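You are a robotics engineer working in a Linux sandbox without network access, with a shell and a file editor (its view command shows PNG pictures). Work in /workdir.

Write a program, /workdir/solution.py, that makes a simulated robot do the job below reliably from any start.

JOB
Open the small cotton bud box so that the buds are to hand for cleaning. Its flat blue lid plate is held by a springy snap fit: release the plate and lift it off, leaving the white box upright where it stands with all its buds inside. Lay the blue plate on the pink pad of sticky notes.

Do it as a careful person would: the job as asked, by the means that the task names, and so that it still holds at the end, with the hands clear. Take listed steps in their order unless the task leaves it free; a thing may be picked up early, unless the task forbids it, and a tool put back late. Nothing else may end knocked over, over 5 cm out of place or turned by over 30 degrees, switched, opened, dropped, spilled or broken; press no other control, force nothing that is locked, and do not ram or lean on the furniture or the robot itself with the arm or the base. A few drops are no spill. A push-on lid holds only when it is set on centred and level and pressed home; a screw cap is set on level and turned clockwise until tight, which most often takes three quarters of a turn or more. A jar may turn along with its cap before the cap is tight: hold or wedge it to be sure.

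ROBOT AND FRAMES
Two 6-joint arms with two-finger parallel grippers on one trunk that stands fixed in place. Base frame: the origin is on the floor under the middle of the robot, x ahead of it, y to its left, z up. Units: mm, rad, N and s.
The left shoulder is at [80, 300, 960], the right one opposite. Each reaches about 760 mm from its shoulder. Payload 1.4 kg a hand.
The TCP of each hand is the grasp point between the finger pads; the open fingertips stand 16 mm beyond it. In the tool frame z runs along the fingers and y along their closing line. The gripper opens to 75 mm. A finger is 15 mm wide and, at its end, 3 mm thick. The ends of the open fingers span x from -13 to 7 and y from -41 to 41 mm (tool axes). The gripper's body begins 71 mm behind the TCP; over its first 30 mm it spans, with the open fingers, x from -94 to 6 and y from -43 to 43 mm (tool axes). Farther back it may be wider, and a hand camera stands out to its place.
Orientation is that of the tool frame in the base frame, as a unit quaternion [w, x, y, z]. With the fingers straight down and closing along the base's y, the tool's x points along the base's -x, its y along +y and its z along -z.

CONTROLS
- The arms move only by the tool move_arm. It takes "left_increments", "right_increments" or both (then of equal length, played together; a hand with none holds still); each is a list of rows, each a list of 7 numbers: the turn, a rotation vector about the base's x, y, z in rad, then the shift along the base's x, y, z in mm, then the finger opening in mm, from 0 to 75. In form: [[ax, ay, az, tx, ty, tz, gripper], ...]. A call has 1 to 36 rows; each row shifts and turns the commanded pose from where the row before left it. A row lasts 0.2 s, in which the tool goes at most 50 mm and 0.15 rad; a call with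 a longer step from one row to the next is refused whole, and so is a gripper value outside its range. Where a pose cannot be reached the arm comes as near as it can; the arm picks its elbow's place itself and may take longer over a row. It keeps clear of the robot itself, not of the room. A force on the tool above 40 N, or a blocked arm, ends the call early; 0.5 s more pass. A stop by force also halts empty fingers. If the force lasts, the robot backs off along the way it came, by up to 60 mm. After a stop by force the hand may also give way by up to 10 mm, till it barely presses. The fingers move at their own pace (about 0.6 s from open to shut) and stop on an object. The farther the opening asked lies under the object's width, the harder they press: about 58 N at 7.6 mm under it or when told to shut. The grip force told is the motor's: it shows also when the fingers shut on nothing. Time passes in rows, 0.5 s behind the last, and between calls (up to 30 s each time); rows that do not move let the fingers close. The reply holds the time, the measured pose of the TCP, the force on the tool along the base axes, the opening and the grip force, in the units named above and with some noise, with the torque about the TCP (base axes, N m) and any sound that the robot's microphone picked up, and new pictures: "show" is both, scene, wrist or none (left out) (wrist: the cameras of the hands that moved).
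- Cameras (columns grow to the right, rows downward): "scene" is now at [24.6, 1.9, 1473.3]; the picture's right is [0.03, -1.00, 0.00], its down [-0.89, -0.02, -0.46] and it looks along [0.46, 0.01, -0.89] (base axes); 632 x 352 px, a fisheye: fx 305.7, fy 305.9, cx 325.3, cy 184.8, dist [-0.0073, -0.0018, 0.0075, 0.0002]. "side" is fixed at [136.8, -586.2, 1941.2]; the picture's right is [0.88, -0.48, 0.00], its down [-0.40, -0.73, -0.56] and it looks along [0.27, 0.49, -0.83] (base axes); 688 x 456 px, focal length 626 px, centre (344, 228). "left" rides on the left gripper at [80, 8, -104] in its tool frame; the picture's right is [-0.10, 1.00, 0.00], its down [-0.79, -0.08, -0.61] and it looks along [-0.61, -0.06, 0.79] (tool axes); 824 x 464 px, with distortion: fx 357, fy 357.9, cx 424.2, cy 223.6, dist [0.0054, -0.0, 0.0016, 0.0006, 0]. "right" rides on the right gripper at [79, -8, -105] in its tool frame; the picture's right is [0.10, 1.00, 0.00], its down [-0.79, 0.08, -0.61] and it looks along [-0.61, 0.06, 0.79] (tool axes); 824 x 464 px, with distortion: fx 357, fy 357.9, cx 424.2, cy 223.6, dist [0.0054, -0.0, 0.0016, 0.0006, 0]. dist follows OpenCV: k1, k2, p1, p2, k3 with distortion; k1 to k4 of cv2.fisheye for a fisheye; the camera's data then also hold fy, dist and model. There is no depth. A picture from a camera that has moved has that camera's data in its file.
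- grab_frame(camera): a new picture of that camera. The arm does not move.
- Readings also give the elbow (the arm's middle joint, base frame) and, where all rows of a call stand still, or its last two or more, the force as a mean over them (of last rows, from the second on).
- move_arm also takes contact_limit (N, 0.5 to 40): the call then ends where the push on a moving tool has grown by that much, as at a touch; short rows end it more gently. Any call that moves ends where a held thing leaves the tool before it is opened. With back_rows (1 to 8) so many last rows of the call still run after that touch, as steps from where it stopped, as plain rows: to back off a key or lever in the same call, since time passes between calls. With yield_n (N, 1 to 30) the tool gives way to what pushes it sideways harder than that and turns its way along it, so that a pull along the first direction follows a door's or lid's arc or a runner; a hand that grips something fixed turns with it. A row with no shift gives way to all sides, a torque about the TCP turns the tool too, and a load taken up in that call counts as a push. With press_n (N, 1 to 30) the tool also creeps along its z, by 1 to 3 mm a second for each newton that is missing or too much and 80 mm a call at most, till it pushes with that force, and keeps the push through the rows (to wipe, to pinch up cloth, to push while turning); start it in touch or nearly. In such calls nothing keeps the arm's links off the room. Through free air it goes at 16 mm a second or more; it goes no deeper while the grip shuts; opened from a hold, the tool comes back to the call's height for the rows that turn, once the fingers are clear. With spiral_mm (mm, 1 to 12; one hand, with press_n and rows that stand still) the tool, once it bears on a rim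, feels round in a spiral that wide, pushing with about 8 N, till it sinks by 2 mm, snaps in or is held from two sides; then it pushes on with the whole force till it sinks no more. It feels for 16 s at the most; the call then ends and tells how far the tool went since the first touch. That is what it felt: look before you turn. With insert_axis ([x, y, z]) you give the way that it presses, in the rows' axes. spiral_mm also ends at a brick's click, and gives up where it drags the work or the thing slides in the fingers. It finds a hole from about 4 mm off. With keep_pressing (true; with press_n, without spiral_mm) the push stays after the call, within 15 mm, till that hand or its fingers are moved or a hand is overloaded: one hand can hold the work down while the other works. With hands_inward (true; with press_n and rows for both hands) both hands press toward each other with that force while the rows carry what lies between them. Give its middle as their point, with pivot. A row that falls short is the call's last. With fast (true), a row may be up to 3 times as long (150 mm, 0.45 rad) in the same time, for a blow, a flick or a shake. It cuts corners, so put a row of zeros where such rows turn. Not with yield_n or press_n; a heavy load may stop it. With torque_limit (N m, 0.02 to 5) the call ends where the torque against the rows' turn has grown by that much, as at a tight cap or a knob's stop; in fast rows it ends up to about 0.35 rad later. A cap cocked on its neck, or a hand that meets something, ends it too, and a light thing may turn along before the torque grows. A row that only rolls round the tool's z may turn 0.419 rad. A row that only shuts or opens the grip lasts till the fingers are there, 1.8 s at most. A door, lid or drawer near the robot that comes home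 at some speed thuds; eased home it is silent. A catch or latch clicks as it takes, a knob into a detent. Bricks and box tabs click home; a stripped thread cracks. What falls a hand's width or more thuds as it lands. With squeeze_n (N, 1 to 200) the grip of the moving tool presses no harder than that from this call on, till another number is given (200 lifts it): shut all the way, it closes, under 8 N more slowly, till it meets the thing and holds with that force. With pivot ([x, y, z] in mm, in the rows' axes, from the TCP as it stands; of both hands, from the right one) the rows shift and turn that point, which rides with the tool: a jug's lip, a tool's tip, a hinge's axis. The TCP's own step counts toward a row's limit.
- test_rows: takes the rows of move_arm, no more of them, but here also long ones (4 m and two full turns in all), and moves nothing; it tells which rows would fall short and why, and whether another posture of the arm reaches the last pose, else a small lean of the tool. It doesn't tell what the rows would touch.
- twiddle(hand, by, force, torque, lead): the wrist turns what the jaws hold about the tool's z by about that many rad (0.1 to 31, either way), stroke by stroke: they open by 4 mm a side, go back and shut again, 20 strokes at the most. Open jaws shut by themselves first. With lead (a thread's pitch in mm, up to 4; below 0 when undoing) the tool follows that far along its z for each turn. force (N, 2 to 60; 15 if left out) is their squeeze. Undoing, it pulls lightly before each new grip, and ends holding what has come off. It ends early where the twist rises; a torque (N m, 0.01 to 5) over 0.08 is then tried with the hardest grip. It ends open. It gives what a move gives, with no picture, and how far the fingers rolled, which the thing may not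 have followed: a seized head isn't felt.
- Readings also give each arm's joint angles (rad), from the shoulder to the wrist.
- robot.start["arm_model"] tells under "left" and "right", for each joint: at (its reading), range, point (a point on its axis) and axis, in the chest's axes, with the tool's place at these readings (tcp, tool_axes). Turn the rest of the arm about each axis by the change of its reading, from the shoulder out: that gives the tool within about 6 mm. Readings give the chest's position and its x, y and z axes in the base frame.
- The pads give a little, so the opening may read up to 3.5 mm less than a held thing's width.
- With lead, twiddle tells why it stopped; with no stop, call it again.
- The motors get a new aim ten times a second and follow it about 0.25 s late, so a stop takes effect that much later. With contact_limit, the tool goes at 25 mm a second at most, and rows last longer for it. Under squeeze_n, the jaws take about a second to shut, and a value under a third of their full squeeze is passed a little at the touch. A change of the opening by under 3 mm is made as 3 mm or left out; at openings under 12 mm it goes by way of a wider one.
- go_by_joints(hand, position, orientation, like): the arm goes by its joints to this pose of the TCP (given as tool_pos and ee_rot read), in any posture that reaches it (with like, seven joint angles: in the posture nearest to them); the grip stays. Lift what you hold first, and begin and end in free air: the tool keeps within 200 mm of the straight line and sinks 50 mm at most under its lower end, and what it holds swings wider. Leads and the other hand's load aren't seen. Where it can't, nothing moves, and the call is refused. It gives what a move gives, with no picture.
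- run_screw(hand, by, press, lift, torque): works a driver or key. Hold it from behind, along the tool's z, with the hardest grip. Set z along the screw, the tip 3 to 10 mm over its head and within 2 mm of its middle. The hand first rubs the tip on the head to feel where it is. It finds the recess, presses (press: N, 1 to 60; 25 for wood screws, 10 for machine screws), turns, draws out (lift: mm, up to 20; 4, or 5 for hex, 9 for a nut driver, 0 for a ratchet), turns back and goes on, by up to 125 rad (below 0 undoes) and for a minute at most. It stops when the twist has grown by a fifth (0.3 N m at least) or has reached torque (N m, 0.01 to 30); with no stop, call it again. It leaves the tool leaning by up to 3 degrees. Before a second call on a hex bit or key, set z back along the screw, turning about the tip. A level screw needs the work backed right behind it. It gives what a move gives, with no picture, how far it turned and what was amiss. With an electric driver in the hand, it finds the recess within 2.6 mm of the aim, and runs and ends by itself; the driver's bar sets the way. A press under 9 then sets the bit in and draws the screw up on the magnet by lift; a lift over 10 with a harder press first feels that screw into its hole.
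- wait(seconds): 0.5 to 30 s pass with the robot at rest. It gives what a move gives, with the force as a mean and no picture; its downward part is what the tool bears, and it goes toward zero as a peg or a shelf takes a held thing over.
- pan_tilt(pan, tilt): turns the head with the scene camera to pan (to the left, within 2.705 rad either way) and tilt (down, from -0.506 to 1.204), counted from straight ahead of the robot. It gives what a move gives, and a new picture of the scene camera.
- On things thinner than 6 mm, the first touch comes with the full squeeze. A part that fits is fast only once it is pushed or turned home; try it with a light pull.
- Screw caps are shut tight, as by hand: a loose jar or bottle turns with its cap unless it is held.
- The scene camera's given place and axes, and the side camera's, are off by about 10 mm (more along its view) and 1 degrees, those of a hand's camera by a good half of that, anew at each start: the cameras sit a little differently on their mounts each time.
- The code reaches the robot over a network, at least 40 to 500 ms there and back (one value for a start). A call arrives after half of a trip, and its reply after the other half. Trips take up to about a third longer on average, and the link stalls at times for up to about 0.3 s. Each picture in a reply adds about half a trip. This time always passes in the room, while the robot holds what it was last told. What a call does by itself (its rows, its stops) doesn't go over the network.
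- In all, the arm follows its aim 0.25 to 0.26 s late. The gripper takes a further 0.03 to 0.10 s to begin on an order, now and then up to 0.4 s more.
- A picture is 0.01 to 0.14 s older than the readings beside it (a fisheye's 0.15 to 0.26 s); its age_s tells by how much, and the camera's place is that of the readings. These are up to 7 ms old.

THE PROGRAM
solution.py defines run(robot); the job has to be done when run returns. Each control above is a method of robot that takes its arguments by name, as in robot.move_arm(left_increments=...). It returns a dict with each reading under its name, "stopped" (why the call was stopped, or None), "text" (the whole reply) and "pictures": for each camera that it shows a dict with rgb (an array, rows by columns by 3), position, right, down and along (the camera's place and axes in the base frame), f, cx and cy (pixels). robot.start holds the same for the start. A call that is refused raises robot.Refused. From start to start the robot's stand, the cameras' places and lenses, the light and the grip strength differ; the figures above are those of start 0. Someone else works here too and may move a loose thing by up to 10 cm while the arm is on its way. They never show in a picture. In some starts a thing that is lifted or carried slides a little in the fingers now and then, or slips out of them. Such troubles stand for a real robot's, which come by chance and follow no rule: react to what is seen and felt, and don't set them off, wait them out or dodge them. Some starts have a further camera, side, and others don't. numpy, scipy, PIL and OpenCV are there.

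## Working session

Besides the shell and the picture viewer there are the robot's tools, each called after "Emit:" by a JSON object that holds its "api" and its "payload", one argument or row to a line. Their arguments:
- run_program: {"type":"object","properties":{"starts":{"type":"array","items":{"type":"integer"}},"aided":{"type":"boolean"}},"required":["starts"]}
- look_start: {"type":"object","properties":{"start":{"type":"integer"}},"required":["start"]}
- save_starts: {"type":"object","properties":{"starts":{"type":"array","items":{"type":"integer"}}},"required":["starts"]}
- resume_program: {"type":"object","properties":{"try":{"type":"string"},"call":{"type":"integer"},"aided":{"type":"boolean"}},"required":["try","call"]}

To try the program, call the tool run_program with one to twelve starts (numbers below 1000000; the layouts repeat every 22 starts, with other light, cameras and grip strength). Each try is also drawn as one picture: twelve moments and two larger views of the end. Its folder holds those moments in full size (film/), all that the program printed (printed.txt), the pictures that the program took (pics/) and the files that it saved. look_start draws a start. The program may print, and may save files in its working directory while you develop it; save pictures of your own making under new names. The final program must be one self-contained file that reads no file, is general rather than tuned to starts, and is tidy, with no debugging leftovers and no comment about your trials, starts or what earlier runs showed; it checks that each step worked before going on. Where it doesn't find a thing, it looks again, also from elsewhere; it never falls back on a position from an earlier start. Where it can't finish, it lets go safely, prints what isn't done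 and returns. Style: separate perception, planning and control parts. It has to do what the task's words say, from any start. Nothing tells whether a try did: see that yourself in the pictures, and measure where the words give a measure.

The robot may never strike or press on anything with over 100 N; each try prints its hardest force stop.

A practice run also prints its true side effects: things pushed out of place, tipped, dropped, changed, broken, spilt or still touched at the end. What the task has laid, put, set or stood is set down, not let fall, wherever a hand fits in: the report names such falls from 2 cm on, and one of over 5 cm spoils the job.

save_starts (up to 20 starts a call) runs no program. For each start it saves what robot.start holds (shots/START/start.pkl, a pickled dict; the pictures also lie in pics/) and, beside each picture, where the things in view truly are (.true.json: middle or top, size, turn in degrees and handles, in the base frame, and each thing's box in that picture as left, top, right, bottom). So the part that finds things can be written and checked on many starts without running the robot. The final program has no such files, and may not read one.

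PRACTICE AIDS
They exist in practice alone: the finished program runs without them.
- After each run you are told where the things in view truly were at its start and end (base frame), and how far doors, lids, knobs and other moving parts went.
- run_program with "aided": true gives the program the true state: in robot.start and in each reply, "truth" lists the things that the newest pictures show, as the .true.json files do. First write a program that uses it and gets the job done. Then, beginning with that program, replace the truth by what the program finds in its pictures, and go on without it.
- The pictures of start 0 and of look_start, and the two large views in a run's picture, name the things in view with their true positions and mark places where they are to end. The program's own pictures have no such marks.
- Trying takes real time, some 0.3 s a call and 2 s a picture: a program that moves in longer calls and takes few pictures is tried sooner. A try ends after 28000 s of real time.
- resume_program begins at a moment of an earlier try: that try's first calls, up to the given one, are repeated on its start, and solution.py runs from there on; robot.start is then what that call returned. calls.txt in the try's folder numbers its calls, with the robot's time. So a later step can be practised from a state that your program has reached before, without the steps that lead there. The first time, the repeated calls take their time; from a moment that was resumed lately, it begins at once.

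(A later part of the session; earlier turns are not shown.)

View /tmp/ends062.png

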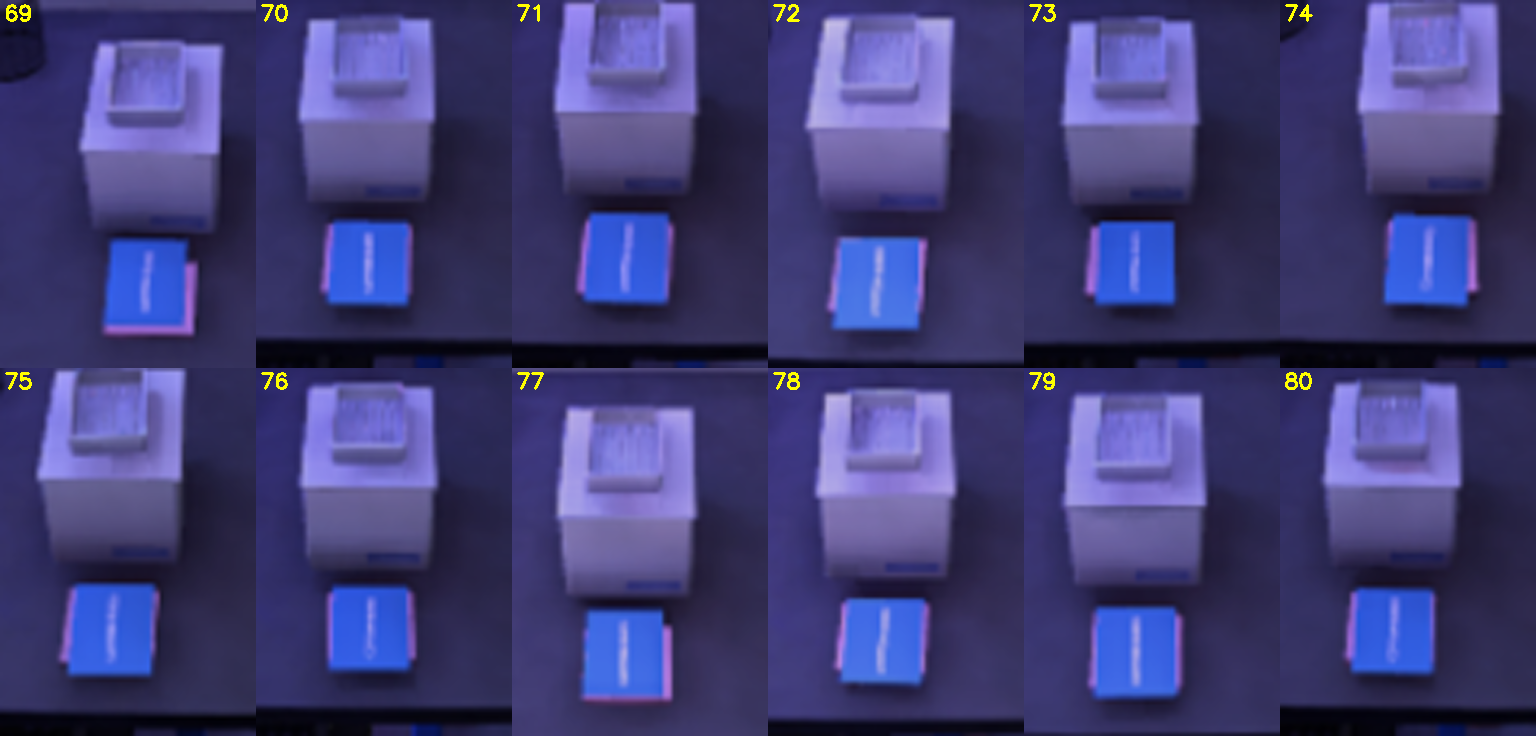

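Emit:
{"api": "run_program", "payload": {
  "starts": [81,82,83,84,85,86,87,88,89,90,91,92],
  "aided": false
}}

```text
start 81: the program ran to its end; ended at 135 s after 92 calls; force stops 0; side effects: none; picture: runs/063_start81/film.png
truly, at the start (base frame, mm): cotton bud box middle [680.0, 20.0, 921.0], turned 0.0 degrees; black USB plug middle [543.0, 193.0, 804.0], turned -59.0 degrees; black USB lead middle [568.0, 361.0, 802.0]; inspection lamp switch middle [530.0, 540.0, 822.0], turned to 0.0 degrees (shut 0.0, open 14.0); white USB lead middle [524.0, 555.0, 809.0]; second white USB plug middle [644.0, 439.0, 804.0], turned -23.0 degrees; sticky notes middle [530.0, 20.0, 805.0], turned 0.0 degrees; inspection lamp middle [600.0, 573.0, 955.0], turned 20.0 degrees; second black USB plug middle [786.0, 284.0, 804.0], turned -42.0 degrees; toner tub lid middle [680.0, 20.0, 907.0], turned 0.0 degrees; cotton bud box lid middle [680.0, 20.0, 932.0], turned 0.0 degrees; beige toner tub middle [680.0, 20.0, 853.0], turned 0.0 degrees; dark grey laptop middle [564.0, 230.0, 521.0], turned -90.0 degrees; black laptop lid middle [568.0, 192.0, 510.0], turned to -0.0 degrees (shut 0.0, open 135.0); black laptop middle [568.0, 192.0, 497.0], turned -91.0 degrees
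truly, at the end (base frame, mm): cotton bud box middle [681.0, 21.0, 921.0], turned 1.0 degrees; black USB plug middle [543.0, 193.0, 804.0], turned -59.0 degrees; toner tub lid middle [680.0, 20.0, 907.0], turned 0.0 degrees; black USB lead middle [568.0, 361.0, 802.0]; cotton bud box lid middle [530.0, 19.0, 812.0], turned 0.0 degrees; beige toner tub middle [680.0, 20.0, 853.0], turned 0.0 degrees; sticky notes middle [534.0, 20.0, 805.0], turned -2.0 degrees; second white USB plug middle [644.0, 439.0, 804.0], turned -23.0 degrees; second black USB plug middle [786.0, 284.0, 804.0], turned -42.0 degrees; inspection lamp middle [600.0, 573.0, 955.0], turned 20.0 degrees; pen pot middle [860.0, 200.0, 849.0], turned 0.0 degrees; inspection lamp switch middle [530.0, 540.0, 822.0], turned to 0.0 degrees (shut 0.0, open 14.0); white USB lead middle [524.0, 555.0, 809.0]
truly, parts that move: inspection lamp switch turns from 0 (shut) to 14 (open) degrees: 0 at the start, 0 to 0 on the way, 0 at the end; black laptop lid turns from 0 (shut) to 135 (open) degrees: -0 at the start, -0 to -0 on the way, -0 at the end
Done: the box is open and its plate lies on the pad.

start 82: the program ran to its end; ended at 125 s after 88 calls; force stops 0; side effects: none; picture: runs/063_start82/film.png
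truly, at the start (base frame, mm): cotton bud box middle [680.0, 20.0, 921.0], turned 0.0 degrees; black USB plug middle [543.0, 193.0, 804.0], turned -59.0 degrees; black USB lead middle [568.0, 361.0, 802.0]; inspection lamp switch middle [530.0, 540.0, 822.0], turned to 0.0 degrees (shut 0.0, open 14.0); second white USB plug middle [644.0, 439.0, 804.0], turned -23.0 degrees; white USB lead middle [524.0, 555.0, 809.0]; sticky notes middle [530.0, 20.0, 805.0], turned 0.0 degrees; inspection lamp middle [600.0, 573.0, 955.0], turned 20.0 degrees; second black USB plug middle [786.0, 284.0, 804.0], turned -42.0 degrees; toner tub lid middle [680.0, 20.0, 907.0], turned 0.0 degrees; beige toner tub middle [680.0, 20.0, 853.0], turned 0.0 degrees; cotton bud box lid middle [680.0, 20.0, 932.0], turned 0.0 degrees; dark grey laptop middle [564.0, 230.0, 521.0], turned -90.0 degrees; black laptop lid middle [568.0, 192.0, 510.0], turned to -0.0 degrees (shut 0.0, open 135.0); black laptop middle [568.0, 192.0, 497.0], turned -91.0 degrees
truly, at the end (base frame, mm): cotton bud box middle [681.0, 21.0, 921.0], turned 1.0 degrees; black USB plug middle [543.0, 193.0, 804.0], turned -59.0 degrees; toner tub lid middle [680.0, 20.0, 907.0], turned 0.0 degrees; black USB lead middle [568.0, 361.0, 802.0]; cotton bud box lid middle [537.0, 23.0, 812.0], turned 1.0 degrees; beige toner tub middle [680.0, 20.0, 853.0], turned 0.0 degrees; sticky notes middle [530.0, 20.0, 805.0], turned 0.0 degrees; second white USB plug middle [644.0, 439.0, 804.0], turned -23.0 degrees; second black USB plug middle [786.0, 284.0, 804.0], turned -42.0 degrees; inspection lamp middle [600.0, 573.0, 955.0], turned 20.0 degrees; pen pot middle [860.0, 200.0, 849.0], turned 0.0 degrees; white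 USB lead middle [524.0, 555.0, 809.0]
truly, parts that move: inspection lamp switch turns from 0 (shut) to 14 (open) degrees: 0 at the start, 0 to 0 on the way, 0 at the end; black laptop lid turns from 0 (shut) to 135 (open) degrees: -0 at the start, -0 to -0 on the way, -0 at the end
Done: the box is open and its plate lies on the pad.

start 83: the program ran to its end; ended at 172 s after 119 calls; force stops 0; side effects: none; picture: runs/063_start83/film.png
truly, at the start (base frame, mm): cotton bud box middle [680.0, 20.0, 921.0], turned 0.0 degrees; black USB plug middle [543.0, 193.0, 804.0], turned -59.0 degrees; black USB lead middle [568.0, 361.0, 802.0]; inspection lamp switch middle [530.0, 540.0, 822.0], turned to 0.0 degrees (shut 0.0, open 14.0); second white USB plug middle [644.0, 439.0, 804.0], turned -23.0 degrees; white USB lead middle [524.0, 555.0, 809.0]; sticky notes middle [530.0, 20.0, 805.0], turned 0.0 degrees; inspection lamp middle [600.0, 573.0, 955.0], turned 20.0 degrees; second black USB plug middle [786.0, 284.0, 804.0], turned -42.0 degrees; toner tub lid middle [680.0, 20.0, 907.0], turned 0.0 degrees; beige toner tub middle [680.0, 20.0, 853.0], turned 0.0 degrees; cotton bud box lid middle [680.0, 20.0, 932.0], turned 0.0 degrees; dark grey laptop middle [564.0, 230.0, 521.0], turned -90.0 degrees; black laptop lid middle [568.0, 192.0, 510.0], turned to -0.0 degrees (shut 0.0, open 135.0); black laptop middle [568.0, 192.0, 497.0], turned -91.0 degrees
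truly, at the end (base frame, mm): cotton bud box middle [683.0, 26.0, 921.0], turned 1.0 degrees; black USB plug middle [543.0, 193.0, 804.0], turned -59.0 degrees; toner tub lid middle [680.0, 20.0, 907.0], turned 0.0 degrees; black USB lead middle [568.0, 361.0, 802.0]; cotton bud box lid middle [536.0, 21.0, 812.0], turned 0.0 degrees; beige toner tub middle [680.0, 20.0, 853.0], turned 0.0 degrees; sticky notes middle [530.0, 20.0, 805.0], turned 0.0 degrees; second white USB plug middle [644.0, 439.0, 804.0], turned -23.0 degrees; second black USB plug middle [786.0, 284.0, 804.0], turned -42.0 degrees; pen pot middle [860.0, 200.0, 849.0], turned 0.0 degrees; inspection lamp middle [600.0, 573.0, 955.0], turned 20.0 degrees; inspection lamp switch middle [530.0, 540.0, 822.0], turned to 0.0 degrees (shut 0.0, open 14.0); white USB lead middle [524.0, 555.0, 809.0]
truly, parts that move: inspection lamp switch turns from 0 (shut) to 14 (open) degrees: 0 at the start, 0 to 0 on the way, 0 at the end; black laptop lid turns from 0 (shut) to 135 (open) degrees: -0 at the start, -0 to -0 on the way, -0 at the end; dark grey laptop lid turns from 0 (shut) to 135 (open) degrees: 92 at the start, 92 to 92 on the way, 92 at the end
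Setback: the fingers barely hold the plate.
Done: the box is open and its plate lies on the pad.

start 84: the program ran to its end; ended at 134 s after 101 calls; force stops 0; side effects: none; picture: runs/063_start84/film.png
truly, at the start (base frame, mm): cotton bud box middle [680.0, 20.0, 921.0], turned 0.0 degrees; black USB lead middle [568.0, 361.0, 802.0]; black USB plug middle [543.0, 193.0, 804.0], turned -59.0 degrees; inspection lamp switch middle [530.0, 540.0, 822.0], turned to 0.0 degrees (shut 0.0, open 14.0); white USB lead middle [524.0, 555.0, 809.0]; second white USB plug middle [644.0, 439.0, 804.0], turned -23.0 degrees; inspection lamp middle [600.0, 573.0, 955.0], turned 20.0 degrees; sticky notes middle [530.0, 20.0, 805.0], turned 0.0 degrees; second black USB plug middle [786.0, 284.0, 804.0], turned -42.0 degrees; toner tub lid middle [680.0, 20.0, 907.0], turned 0.0 degrees; cotton bud box lid middle [680.0, 20.0, 932.0], turned 0.0 degrees; beige toner tub middle [680.0, 20.0, 853.0], turned 0.0 degrees; dark grey laptop middle [564.0, 230.0, 521.0], turned -90.0 degrees; black laptop lid middle [568.0, 192.0, 510.0], turned to -0.0 degrees (shut 0.0, open 135.0); black laptop middle [568.0, 192.0, 497.0], turned -91.0 degrees
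truly, at the end (base frame, mm): cotton bud box middle [683.0, 25.0, 921.0], turned 4.0 degrees; black USB plug middle [543.0, 193.0, 804.0], turned -59.0 degrees; toner tub lid middle [679.0, 21.0, 907.0], turned 0.0 degrees; black USB lead middle [568.0, 361.0, 802.0]; cotton bud box lid middle [542.0, 22.0, 812.0], turned 2.0 degrees; beige toner tub middle [679.0, 21.0, 853.0], turned 0.0 degrees; sticky notes middle [530.0, 20.0, 805.0], turned 0.0 degrees; second white USB plug middle [644.0, 439.0, 804.0], turned -23.0 degrees; second black USB plug middle [786.0, 284.0, 804.0], turned -42.0 degrees; pen pot middle [860.0, 200.0, 849.0], turned 0.0 degrees; inspection lamp middle [600.0, 573.0, 955.0], turned 20.0 degrees; white USB lead middle [524.0, 555.0, 809.0]
truly, parts that move: inspection lamp switch turns from 0 (shut) to 14 (open) degrees: 0 at the start, 0 to 0 on the way, 0 at the end; black laptop lid turns from 0 (shut) to 135 (open) degrees: -0 at the start, -0 to -0 on the way, -0 at the end
Done: the box is open and its plate lies on the pad.

start 85: the program ran to its end; ended at 118 s after 91 calls; force stops 0; side effects: none; picture: runs/063_start85/film.png
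truly, at the start (base frame, mm): cotton bud box middle [680.0, 20.0, 921.0], turned 0.0 degrees; black USB plug middle [543.0, 193.0, 804.0], turned -59.0 degrees; black USB lead middle [568.0, 361.0, 802.0]; inspection lamp switch middle [530.0, 540.0, 822.0], turned to 0.0 degrees (shut 0.0, open 14.0); white USB lead middle [524.0, 555.0, 809.0]; second white USB plug middle [644.0, 439.0, 804.0], turned -23.0 degrees; sticky notes middle [530.0, 20.0, 805.0], turned 0.0 degrees; inspection lamp middle [600.0, 573.0, 955.0], turned 20.0 degrees; second black USB plug middle [786.0, 284.0, 804.0], turned -42.0 degrees; toner tub lid middle [680.0, 20.0, 907.0], turned 0.0 degrees; beige toner tub middle [680.0, 20.0, 853.0], turned 0.0 degrees; cotton bud box lid middle [680.0, 20.0, 932.0], turned 0.0 degrees; dark grey laptop middle [564.0, 230.0, 521.0], turned -90.0 degrees; black laptop lid middle [568.0, 192.0, 510.0], turned to -0.0 degrees (shut 0.0, open 135.0); black laptop middle [568.0, 192.0, 497.0], turned -91.0 degrees
truly, at the end (base frame, mm): cotton bud box middle [694.0, 27.0, 921.0], turned 7.0 degrees; black USB plug middle [543.0, 193.0, 804.0], turned -59.0 degrees; toner tub lid middle [680.0, 20.0, 907.0], turned 0.0 degrees; black USB lead middle [568.0, 361.0, 802.0]; cotton bud box lid middle [539.0, 22.0, 812.0], turned 0.0 degrees; beige toner tub middle [680.0, 20.0, 853.0], turned 0.0 degrees; sticky notes middle [530.0, 20.0, 805.0], turned 0.0 degrees; second white USB plug middle [644.0, 439.0, 804.0], turned -23.0 degrees; second black USB plug middle [786.0, 284.0, 804.0], turned -42.0 degrees; inspection lamp middle [600.0, 573.0, 955.0], turned 20.0 degrees; pen pot middle [860.0, 200.0, 849.0], turned 0.0 degrees; white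 USB lead middle [524.0, 555.0, 809.0]
truly, parts that move: inspection lamp switch turns from 0 (shut) to 14 (open) degrees: 0 at the start, 0 to 0 on the way, 0 at the end; black laptop lid turns from 0 (shut) to 135 (open) degrees: -0 at the start, -0 to -0 on the way, -0 at the end; dark grey laptop lid turns from 0 (shut) to 135 (open) degrees: 92 at the start, 92 to 92 on the way, 92 at the end
Done: the box is open and its plate lies on the pad.

start 86: the program ran to its end; ended at 137 s after 93 calls; force stops 0; side effects: none; picture: runs/063_start86/film.png
truly, at the start (base frame, mm): cotton bud box middle [680.0, 20.0, 921.0], turned 0.0 degrees; black USB plug middle [543.0, 193.0, 804.0], turned -59.0 degrees; black USB lead middle [568.0, 361.0, 802.0]; inspection lamp switch middle [530.0, 540.0, 822.0], turned to 0.0 degrees (shut 0.0, open 14.0); second white USB plug middle [644.0, 439.0, 804.0], turned -23.0 degrees; white USB lead middle [524.0, 555.0, 809.0]; sticky notes middle [530.0, 20.0, 805.0], turned 0.0 degrees; inspection lamp middle [600.0, 573.0, 955.0], turned 20.0 degrees; second black USB plug middle [786.0, 284.0, 804.0], turned -42.0 degrees; toner tub lid middle [680.0, 20.0, 907.0], turned 0.0 degrees; beige toner tub middle [680.0, 20.0, 853.0], turned 0.0 degrees; cotton bud box lid middle [680.0, 20.0, 932.0], turned 0.0 degrees; dark grey laptop middle [564.0, 230.0, 521.0], turned -90.0 degrees; black laptop lid middle [568.0, 192.0, 510.0], turned to -0.0 degrees (shut 0.0, open 135.0); black laptop middle [568.0, 192.0, 497.0], turned -91.0 degrees
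truly, at the end (base frame, mm): cotton bud box middle [684.0, 22.0, 921.0], turned 3.0 degrees; black USB plug middle [543.0, 193.0, 804.0], turned -59.0 degrees; toner tub lid middle [680.0, 20.0, 907.0], turned 0.0 degrees; black USB lead middle [568.0, 361.0, 802.0]; beige toner tub middle [680.0, 20.0, 853.0], turned 0.0 degrees; cotton bud box lid middle [534.0, 17.0, 812.0], turned -1.0 degrees; sticky notes middle [533.0, 18.0, 805.0], turned 0.0 degrees; second white USB plug middle [644.0, 439.0, 804.0], turned -23.0 degrees; second black USB plug middle [786.0, 284.0, 804.0], turned -42.0 degrees; inspection lamp middle [600.0, 573.0, 955.0], turned 20.0 degrees; pen pot middle [860.0, 200.0, 849.0], turned 0.0 degrees; white USB lead middle [524.0, 555.0, 809.0]
truly, parts that move: inspection lamp switch turns from 0 (shut) to 14 (open) degrees: 0 at the start, 0 to 0 on the way, 0 at the end; black laptop lid turns from 0 (shut) to 135 (open) degrees: -0 at the start, -0 to -0 on the way, -0 at the end
Done: the box is open and its plate lies on the pad.

start 87: the program ran to its end; ended at 128 s after 87 calls; force stops 0; side effects: none; picture: runs/063_start87/film.png
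truly, at the start (base frame, mm): cotton bud box middle [680.0, 20.0, 921.0], turned 0.0 degrees; black USB plug middle [543.0, 193.0, 804.0], turned -59.0 degrees; black USB lead middle [568.0, 361.0, 802.0]; inspection lamp switch middle [530.0, 540.0, 822.0], turned to 0.0 degrees (shut 0.0, open 14.0); second white USB plug middle [644.0, 439.0, 804.0], turned -23.0 degrees; white USB lead middle [524.0, 555.0, 809.0]; sticky notes middle [530.0, 20.0, 805.0], turned 0.0 degrees; inspection lamp middle [600.0, 573.0, 955.0], turned 20.0 degrees; second black USB plug middle [786.0, 284.0, 804.0], turned -42.0 degrees; toner tub lid middle [680.0, 20.0, 907.0], turned 0.0 degrees; cotton bud box lid middle [680.0, 20.0, 932.0], turned 0.0 degrees; beige toner tub middle [680.0, 20.0, 853.0], turned 0.0 degrees; dark grey laptop middle [564.0, 230.0, 521.0], turned -90.0 degrees; black laptop lid middle [568.0, 192.0, 510.0], turned to -0.0 degrees (shut 0.0, open 135.0); black laptop middle [568.0, 192.0, 497.0], turned -91.0 degrees
truly, at the end (base frame, mm): cotton bud box middle [681.0, 22.0, 921.0], turned -1.0 degrees; black USB plug middle [543.0, 193.0, 804.0], turned -59.0 degrees; toner tub lid middle [680.0, 20.0, 907.0], turned 0.0 degrees; black USB lead middle [568.0, 361.0, 802.0]; cotton bud box lid middle [528.0, 23.0, 812.0], turned 0.0 degrees; beige toner tub middle [680.0, 20.0, 853.0], turned 0.0 degrees; sticky notes middle [535.0, 18.0, 805.0], turned 1.0 degrees; second white USB plug middle [644.0, 439.0, 804.0], turned -23.0 degrees; second black USB plug middle [786.0, 284.0, 804.0], turned -42.0 degrees; inspection lamp middle [600.0, 573.0, 955.0], turned 20.0 degrees; pen pot middle [860.0, 200.0, 849.0], turned 0.0 degrees;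 white USB lead middle [524.0, 555.0, 809.0]
truly, parts that move: inspection lamp switch turns from 0 (shut) to 14 (open) degrees: 0 at the start, 0 to 0 on the way, 0 at the end; black laptop lid turns from 0 (shut) to 135 (open) degrees: -0 at the start, -0 to -0 on the way, -0 at the end
Done: the box is open and its plate lies on the pad.

start 88: the program ran to its end; ended at 130 s after 84 calls; force stops 0; side effects: none; picture: runs/063_start88/film.png
truly, at the start (base frame, mm): cotton bud box middle [680.0, 70.0, 921.0], turned 0.0 degrees; black USB plug middle [543.0, 243.0, 804.0], turned -59.0 degrees; black USB lead middle [568.0, 411.0, 802.0]; sticky notes middle [530.0, 70.0, 805.0], turned 0.0 degrees; second white USB plug middle [644.0, 489.0, 804.0], turned -23.0 degrees; white USB lead middle [524.0, 605.0, 809.0]; toner tub lid middle [680.0, 70.0, 907.0], turned 0.0 degrees; cotton bud box lid middle [680.0, 70.0, 932.0], turned 0.0 degrees; beige toner tub middle [680.0, 70.0, 853.0], turned 0.0 degrees; inspection lamp middle [600.0, 623.0, 955.0], turned 20.0 degrees; second black USB plug middle [786.0, 334.0, 804.0], turned -42.0 degrees; dark grey laptop middle [564.0, 280.0, 521.0], turned -90.0 degrees; black laptop lid middle [568.0, 242.0, 510.0], turned to -0.0 degrees (shut 0.0, open 135.0); black laptop middle [568.0, 242.0, 497.0], turned -91.0 degrees
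truly, at the end (base frame, mm): cotton bud box middle [681.0, 72.0, 921.0], turned 0.0 degrees; toner tub lid middle [680.0, 70.0, 907.0], turned 0.0 degrees; black USB plug middle [543.0, 243.0, 804.0], turned -59.0 degrees; cotton bud box lid middle [537.0, 71.0, 812.0], turned 0.0 degrees; beige toner tub middle [680.0, 70.0, 853.0], turned 0.0 degrees; sticky notes middle [530.0, 70.0, 805.0], turned 0.0 degrees; black USB lead middle [568.0, 411.0, 802.0]; second black USB plug middle [786.0, 334.0, 804.0], turned -42.0 degrees; pen pot middle [860.0, 250.0, 849.0], turned 0.0 degrees; second white USB plug middle [644.0, 489.0, 804.0], turned -23.0 degrees; inspection lamp middle [600.0, 623.0, 955.0], turned 20.0 degrees
truly, parts that move: black laptop lid turns from 0 (shut) to 135 (open) degrees: -0 at the start, -0 to -0 on the way, -0 at the end
Done: the box is open and its plate lies on the pad.

start 89: the program ran to its end; ended at 133 s after 93 calls; force stops 0; side effects: none; picture: runs/063_start89/film.png
truly, at the start (base frame, mm): cotton bud box middle [730.0, 20.0, 921.0], turned 0.0 degrees; black USB plug middle [593.0, 193.0, 804.0], turned -59.0 degrees; black USB lead middle [618.0, 361.0, 802.0]; inspection lamp switch middle [580.0, 540.0, 822.0], turned to 0.0 degrees (shut 0.0, open 14.0); white USB lead middle [574.0, 555.0, 809.0]; second white USB plug middle [694.0, 439.0, 804.0], turned -23.0 degrees; sticky notes middle [580.0, 20.0, 805.0], turned 0.0 degrees; inspection lamp middle [650.0, 573.0, 955.0], turned 20.0 degrees; dark grey laptop lid middle [715.0, 229.0, 627.0], turned to 92.0 degrees (shut 0.0, open 135.0); dark grey laptop middle [614.0, 230.0, 521.0], turned -90.0 degrees; toner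 tub lid middle [730.0, 20.0, 907.0], turned 0.0 degrees; cotton bud box lid middle [730.0, 20.0, 932.0], turned 0.0 degrees; beige toner tub middle [730.0, 20.0, 853.0], turned 0.0 degrees; second black USB plug middle [836.0, 284.0, 804.0], turned -42.0 degrees
truly, at the end (base frame, mm): cotton bud box middle [730.0, 23.0, 921.0], turned 1.0 degrees; black USB plug middle [593.0, 193.0, 804.0], turned -59.0 degrees; black USB lead middle [618.0, 361.0, 802.0]; toner tub lid middle [729.0, 21.0, 907.0], turned 0.0 degrees; cotton bud box lid middle [588.0, 24.0, 812.0], turned 0.0 degrees; sticky notes middle [580.0, 20.0, 805.0], turned 0.0 degrees; beige toner tub middle [729.0, 21.0, 853.0], turned 0.0 degrees; second white USB plug middle [694.0, 439.0, 804.0], turned -23.0 degrees; inspection lamp middle [650.0, 573.0, 955.0], turned 20.0 degrees; second black USB plug middle [836.0, 284.0, 804.0], turned -42.0 degrees; white USB lead middle [574.0, 555.0, 809.0]; pen pot middle [910.0, 200.0, 849.0], turned 0.0 degrees
truly, parts that move: inspection lamp switch turns from 0 (shut) to 14 (open) degrees: 0 at the start, 0 to 0 on the way, 0 at the end; dark grey laptop lid turns from 0 (shut) to 135 (open) degrees: 92 at the start, 92 to 92 on the way, 92 at the end; black laptop lid turns from 0 (shut) to 135 (open) degrees: -0 at the start, -0 to -0 on the way, -0 at the end
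Done: the box is open and its plate lies on the pad.

start 90: the program ran to its end; ended at 120 s after 92 calls; force stops 0; side effects: none; picture: runs/063_start90/film.png
truly, at the start (base frame, mm): cotton bud box middle [680.0, 20.0, 921.0], turned 0.0 degrees; black USB plug middle [543.0, 193.0, 804.0], turned -59.0 degrees; black USB lead middle [568.0, 361.0, 802.0]; inspection lamp switch middle [530.0, 540.0, 822.0], turned to 0.0 degrees (shut 0.0, open 14.0); second white USB plug middle [644.0, 439.0, 804.0], turned -23.0 degrees; white USB lead middle [524.0, 555.0, 809.0]; sticky notes middle [530.0, 20.0, 805.0], turned 0.0 degrees; inspection lamp middle [600.0, 573.0, 955.0], turned 20.0 degrees; second black USB plug middle [786.0, 284.0, 804.0], turned -42.0 degrees; toner tub lid middle [680.0, 20.0, 907.0], turned 0.0 degrees; beige toner tub middle [680.0, 20.0, 853.0], turned 0.0 degrees; cotton bud box lid middle [680.0, 20.0, 932.0], turned 0.0 degrees; dark grey laptop middle [564.0, 230.0, 521.0], turned -90.0 degrees; black laptop lid middle [568.0, 192.0, 510.0], turned to -0.0 degrees (shut 0.0, open 135.0); black laptop middle [568.0, 192.0, 497.0], turned -91.0 degrees
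truly, at the end (base frame, mm): cotton bud box middle [682.0, 20.0, 921.0], turned 2.0 degrees; black USB plug middle [543.0, 193.0, 804.0], turned -59.0 degrees; toner tub lid middle [680.0, 20.0, 907.0], turned 0.0 degrees; black USB lead middle [568.0, 361.0, 802.0]; beige toner tub middle [680.0, 20.0, 853.0], turned 0.0 degrees; cotton bud box lid middle [539.0, 19.0, 812.0], turned 0.0 degrees; sticky notes middle [530.0, 20.0, 805.0], turned 0.0 degrees; second white USB plug middle [644.0, 439.0, 804.0], turned -23.0 degrees; second black USB plug middle [786.0, 284.0, 804.0], turned -42.0 degrees; pen pot middle [860.0, 200.0, 849.0], turned 0.0 degrees; inspection lamp middle [600.0, 573.0, 955.0], turned 20.0 degrees; white USB lead middle [524.0, 555.0, 809.0]
truly, parts that move: inspection lamp switch turns from 0 (shut) to 14 (open) degrees: 0 at the start, 0 to 0 on the way, 0 at the end; black laptop lid turns from 0 (shut) to 135 (open) degrees: -0 at the start, -0 to -0 on the way, -0 at the end; dark grey laptop lid turns from 0 (shut) to 135 (open) degrees: 92 at the start, 92 to 92 on the way, 92 at the end
Done: the box is open and its plate lies on the pad.

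start 91: the program ran to its end; ended at 118 s after 87 calls; force stops 0; side effects: none; picture: runs/063_start91/film.png
truly, at the start (base frame, mm): cotton bud box middle [680.0, 70.0, 921.0], turned 0.0 degrees; black USB plug middle [543.0, 243.0, 804.0], turned -59.0 degrees; black USB lead middle [568.0, 411.0, 802.0]; sticky notes middle [530.0, 70.0, 805.0], turned 0.0 degrees; second white USB plug middle [644.0, 489.0, 804.0], turned -23.0 degrees; white USB lead middle [524.0, 605.0, 809.0]; toner tub lid middle [680.0, 70.0, 907.0], turned 0.0 degrees; cotton bud box lid middle [680.0, 70.0, 932.0], turned 0.0 degrees; beige toner tub middle [680.0, 70.0, 853.0], turned 0.0 degrees; inspection lamp middle [600.0, 623.0, 955.0], turned 20.0 degrees; second black USB plug middle [786.0, 334.0, 804.0], turned -42.0 degrees; dark grey laptop middle [564.0, 280.0, 521.0], turned -90.0 degrees; black laptop lid middle [568.0, 242.0, 510.0], turned to -0.0 degrees (shut 0.0, open 135.0); black laptop middle [568.0, 242.0, 497.0], turned -91.0 degrees
truly, at the end (base frame, mm): cotton bud box middle [681.0, 78.0, 921.0], turned 1.0 degrees; toner tub lid middle [680.0, 70.0, 907.0], turned 0.0 degrees; black USB plug middle [543.0, 243.0, 804.0], turned -59.0 degrees; cotton bud box lid middle [543.0, 72.0, 812.0], turned 0.0 degrees; beige toner tub middle [680.0, 70.0, 853.0], turned 0.0 degrees; sticky notes middle [530.0, 70.0, 805.0], turned 0.0 degrees; black USB lead middle [568.0, 411.0, 802.0]; second black USB plug middle [786.0, 334.0, 804.0], turned -42.0 degrees; pen pot middle [860.0, 250.0, 849.0], turned 0.0 degrees; inspection lamp middle [600.0, 623.0, 955.0], turned 20.0 degrees
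truly, parts that move: black laptop lid turns from 0 (shut) to 135 (open) degrees: -0 at the start, -0 to -0 on the way, -0 at the end; dark grey laptop lid turns from 0 (shut) to 135 (open) degrees: 92 at the start, 92 to 92 on the way, 92 at the end
Done: the box is open and its plate lies on the pad.

start 92: the program ran to its end; ended at 154 s after 94 calls; force stops 0; side effects: none; picture: runs/063_start92/film.png
truly, at the start (base frame, mm): cotton bud box middle [730.0, 20.0, 921.0], turned 0.0 degrees; black USB plug middle [593.0, 193.0, 804.0], turned -59.0 degrees; black USB lead middle [618.0, 361.0, 802.0]; inspection lamp switch middle [580.0, 540.0, 822.0], turned to 0.0 degrees (shut 0.0, open 14.0); white USB lead middle [574.0, 555.0, 809.0]; second white USB plug middle [694.0, 439.0, 804.0], turned -23.0 degrees; sticky notes middle [580.0, 20.0, 805.0], turned 0.0 degrees; inspection lamp middle [650.0, 573.0, 955.0], turned 20.0 degrees; dark grey laptop lid middle [715.0, 229.0, 627.0], turned to 92.0 degrees (shut 0.0, open 135.0); dark grey laptop middle [614.0, 230.0, 521.0], turned -90.0 degrees; toner tub lid middle [730.0, 20.0, 907.0], turned 0.0 degrees; beige toner tub middle [730.0, 20.0, 853.0], turned 0.0 degrees; cotton bud box lid middle [730.0, 20.0, 932.0], turned 0.0 degrees; second black USB plug middle [836.0, 284.0, 804.0], turned -42.0 degrees; black laptop lid middle [618.0, 192.0, 510.0], turned to -0.0 degrees (shut 0.0, open 135.0)
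truly, at the end (base frame, mm): cotton bud box middle [733.0, 21.0, 921.0], turned 4.0 degrees; black USB plug middle [593.0, 193.0, 804.0], turned -59.0 degrees; black USB lead middle [618.0, 361.0, 802.0]; toner tub lid middle [730.0, 20.0, 907.0], turned 0.0 degrees; cotton bud box lid middle [579.0, 18.0, 812.0], turned 0.0 degrees; sticky notes middle [585.0, 18.0, 805.0], turned 0.0 degrees; beige toner tub middle [730.0, 20.0, 853.0], turned 0.0 degrees; second white USB plug middle [694.0, 439.0, 804.0], turned -23.0 degrees; second black USB plug middle [836.0, 284.0, 804.0], turned -42.0 degrees; inspection lamp middle [650.0, 573.0, 955.0], turned 20.0 degrees; pen pot middle [910.0, 200.0, 849.0], turned 0.0 degrees; white USB lead middle [574.0, 555.0, 809.0]
truly, parts that move: inspection lamp switch turns from 0 (shut) to 14 (open) degrees: 0 at the start, 0 to 0 on the way, 0 at the end; dark grey laptop lid turns from 0 (shut) to 135 (open) degrees: 92 at the start, 92 to 92 on the way, 92 at the end; black laptop lid turns from 0 (shut) to 135 (open) degrees: -0 at the start, -0 to -0 on the way, -0 at the end
Done: the box is open and its plate lies on the pad.
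```

```bash
cd /workdir && python - <<'E'
import glob,numpy as np,cv2
from PIL import Image
tiles=[]
for s in range(81,93):
    f=sorted(glob.glob(f'runs/063_start{s}/film/*.png'))[-1]
    im=np.array(Image.open(f).convert('RGB'))
    a=im.astype(float)
    b=np.log((a[...,1:].min(2)+12)/(a[...,0]+12)); b=cv2.GaussianBlur(b-np.median(b),(0,0),4)
    H,W=b.shape; m=np.zeros_like(b); m[int(H*.4):int(H*.75),int(W*.4):int(W*.62)]=1
    y,x=np.unravel_index(np.argmax(b*m),b.shape)
    c=im[y-95:y+25,x-40:x+40]
    c=np.clip(c*(230/np.percentile(c,99)),0,255).astype(np.uint8)
    c=cv2.resize(c,None,fx=3.2,fy=3.2,interpolation=cv2.INTER_CUBIC)
    cv2.putText(c,str(s),(4,20),0,0.7,(255,255,0),2); tiles.append(c)
Image.fromarray(np.vstack([np.hstack(tiles[:6]),np.hstack(tiles[6:])])).save('/tmp/ends063.png')
E
cmp solution.py runs/063_start92/solution.py && echo same; grep -n "^import\|^from" solution.py
```

```text
same
7:from collections import namedtuple
9:import cv2
10:import numpy as np
11:from scipy.ndimage import map_coordinates
12:from scipy.optimize import least_squares
13:from scipy.spatial.transform import Rotation
```

View /tmp/ends063.png

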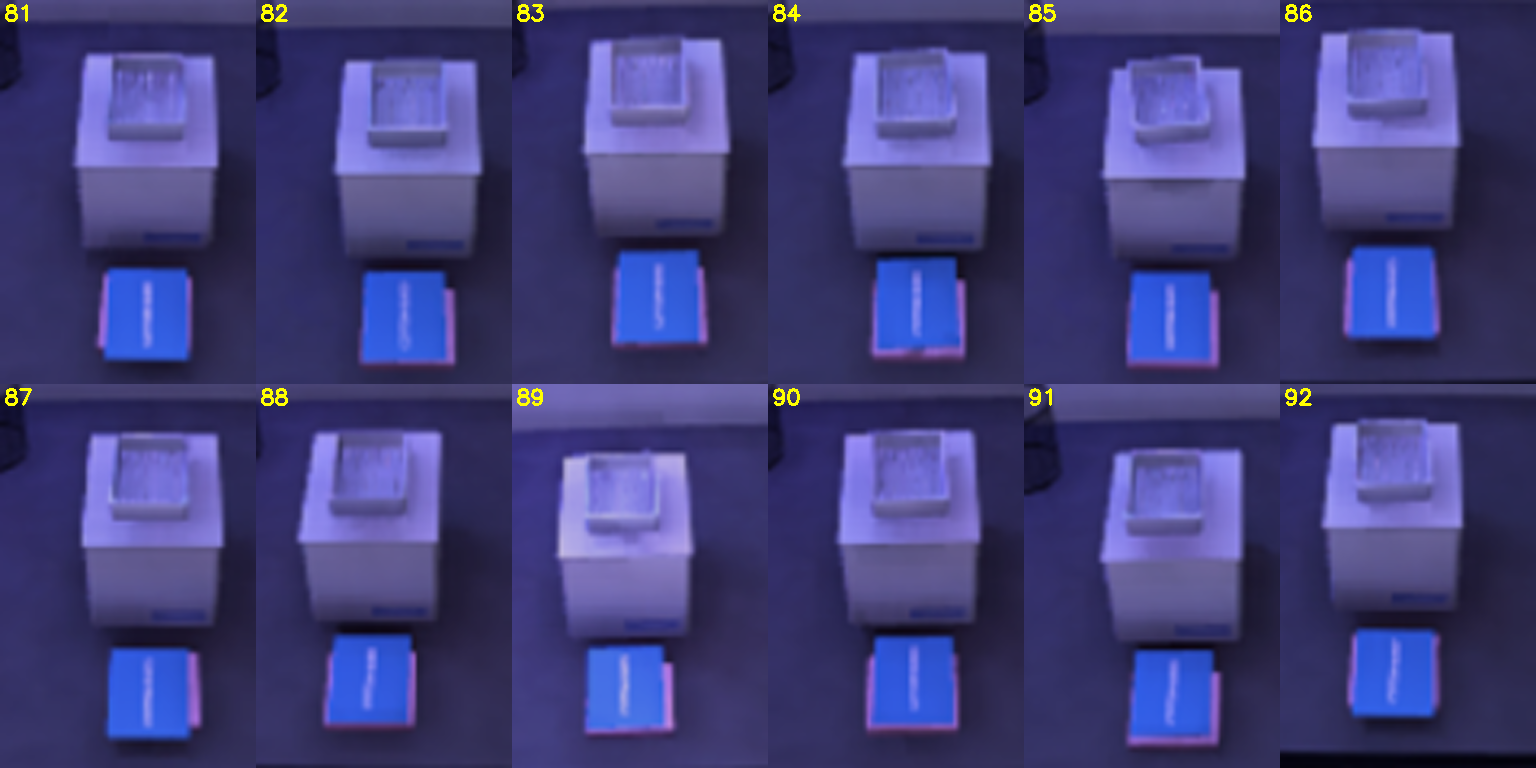

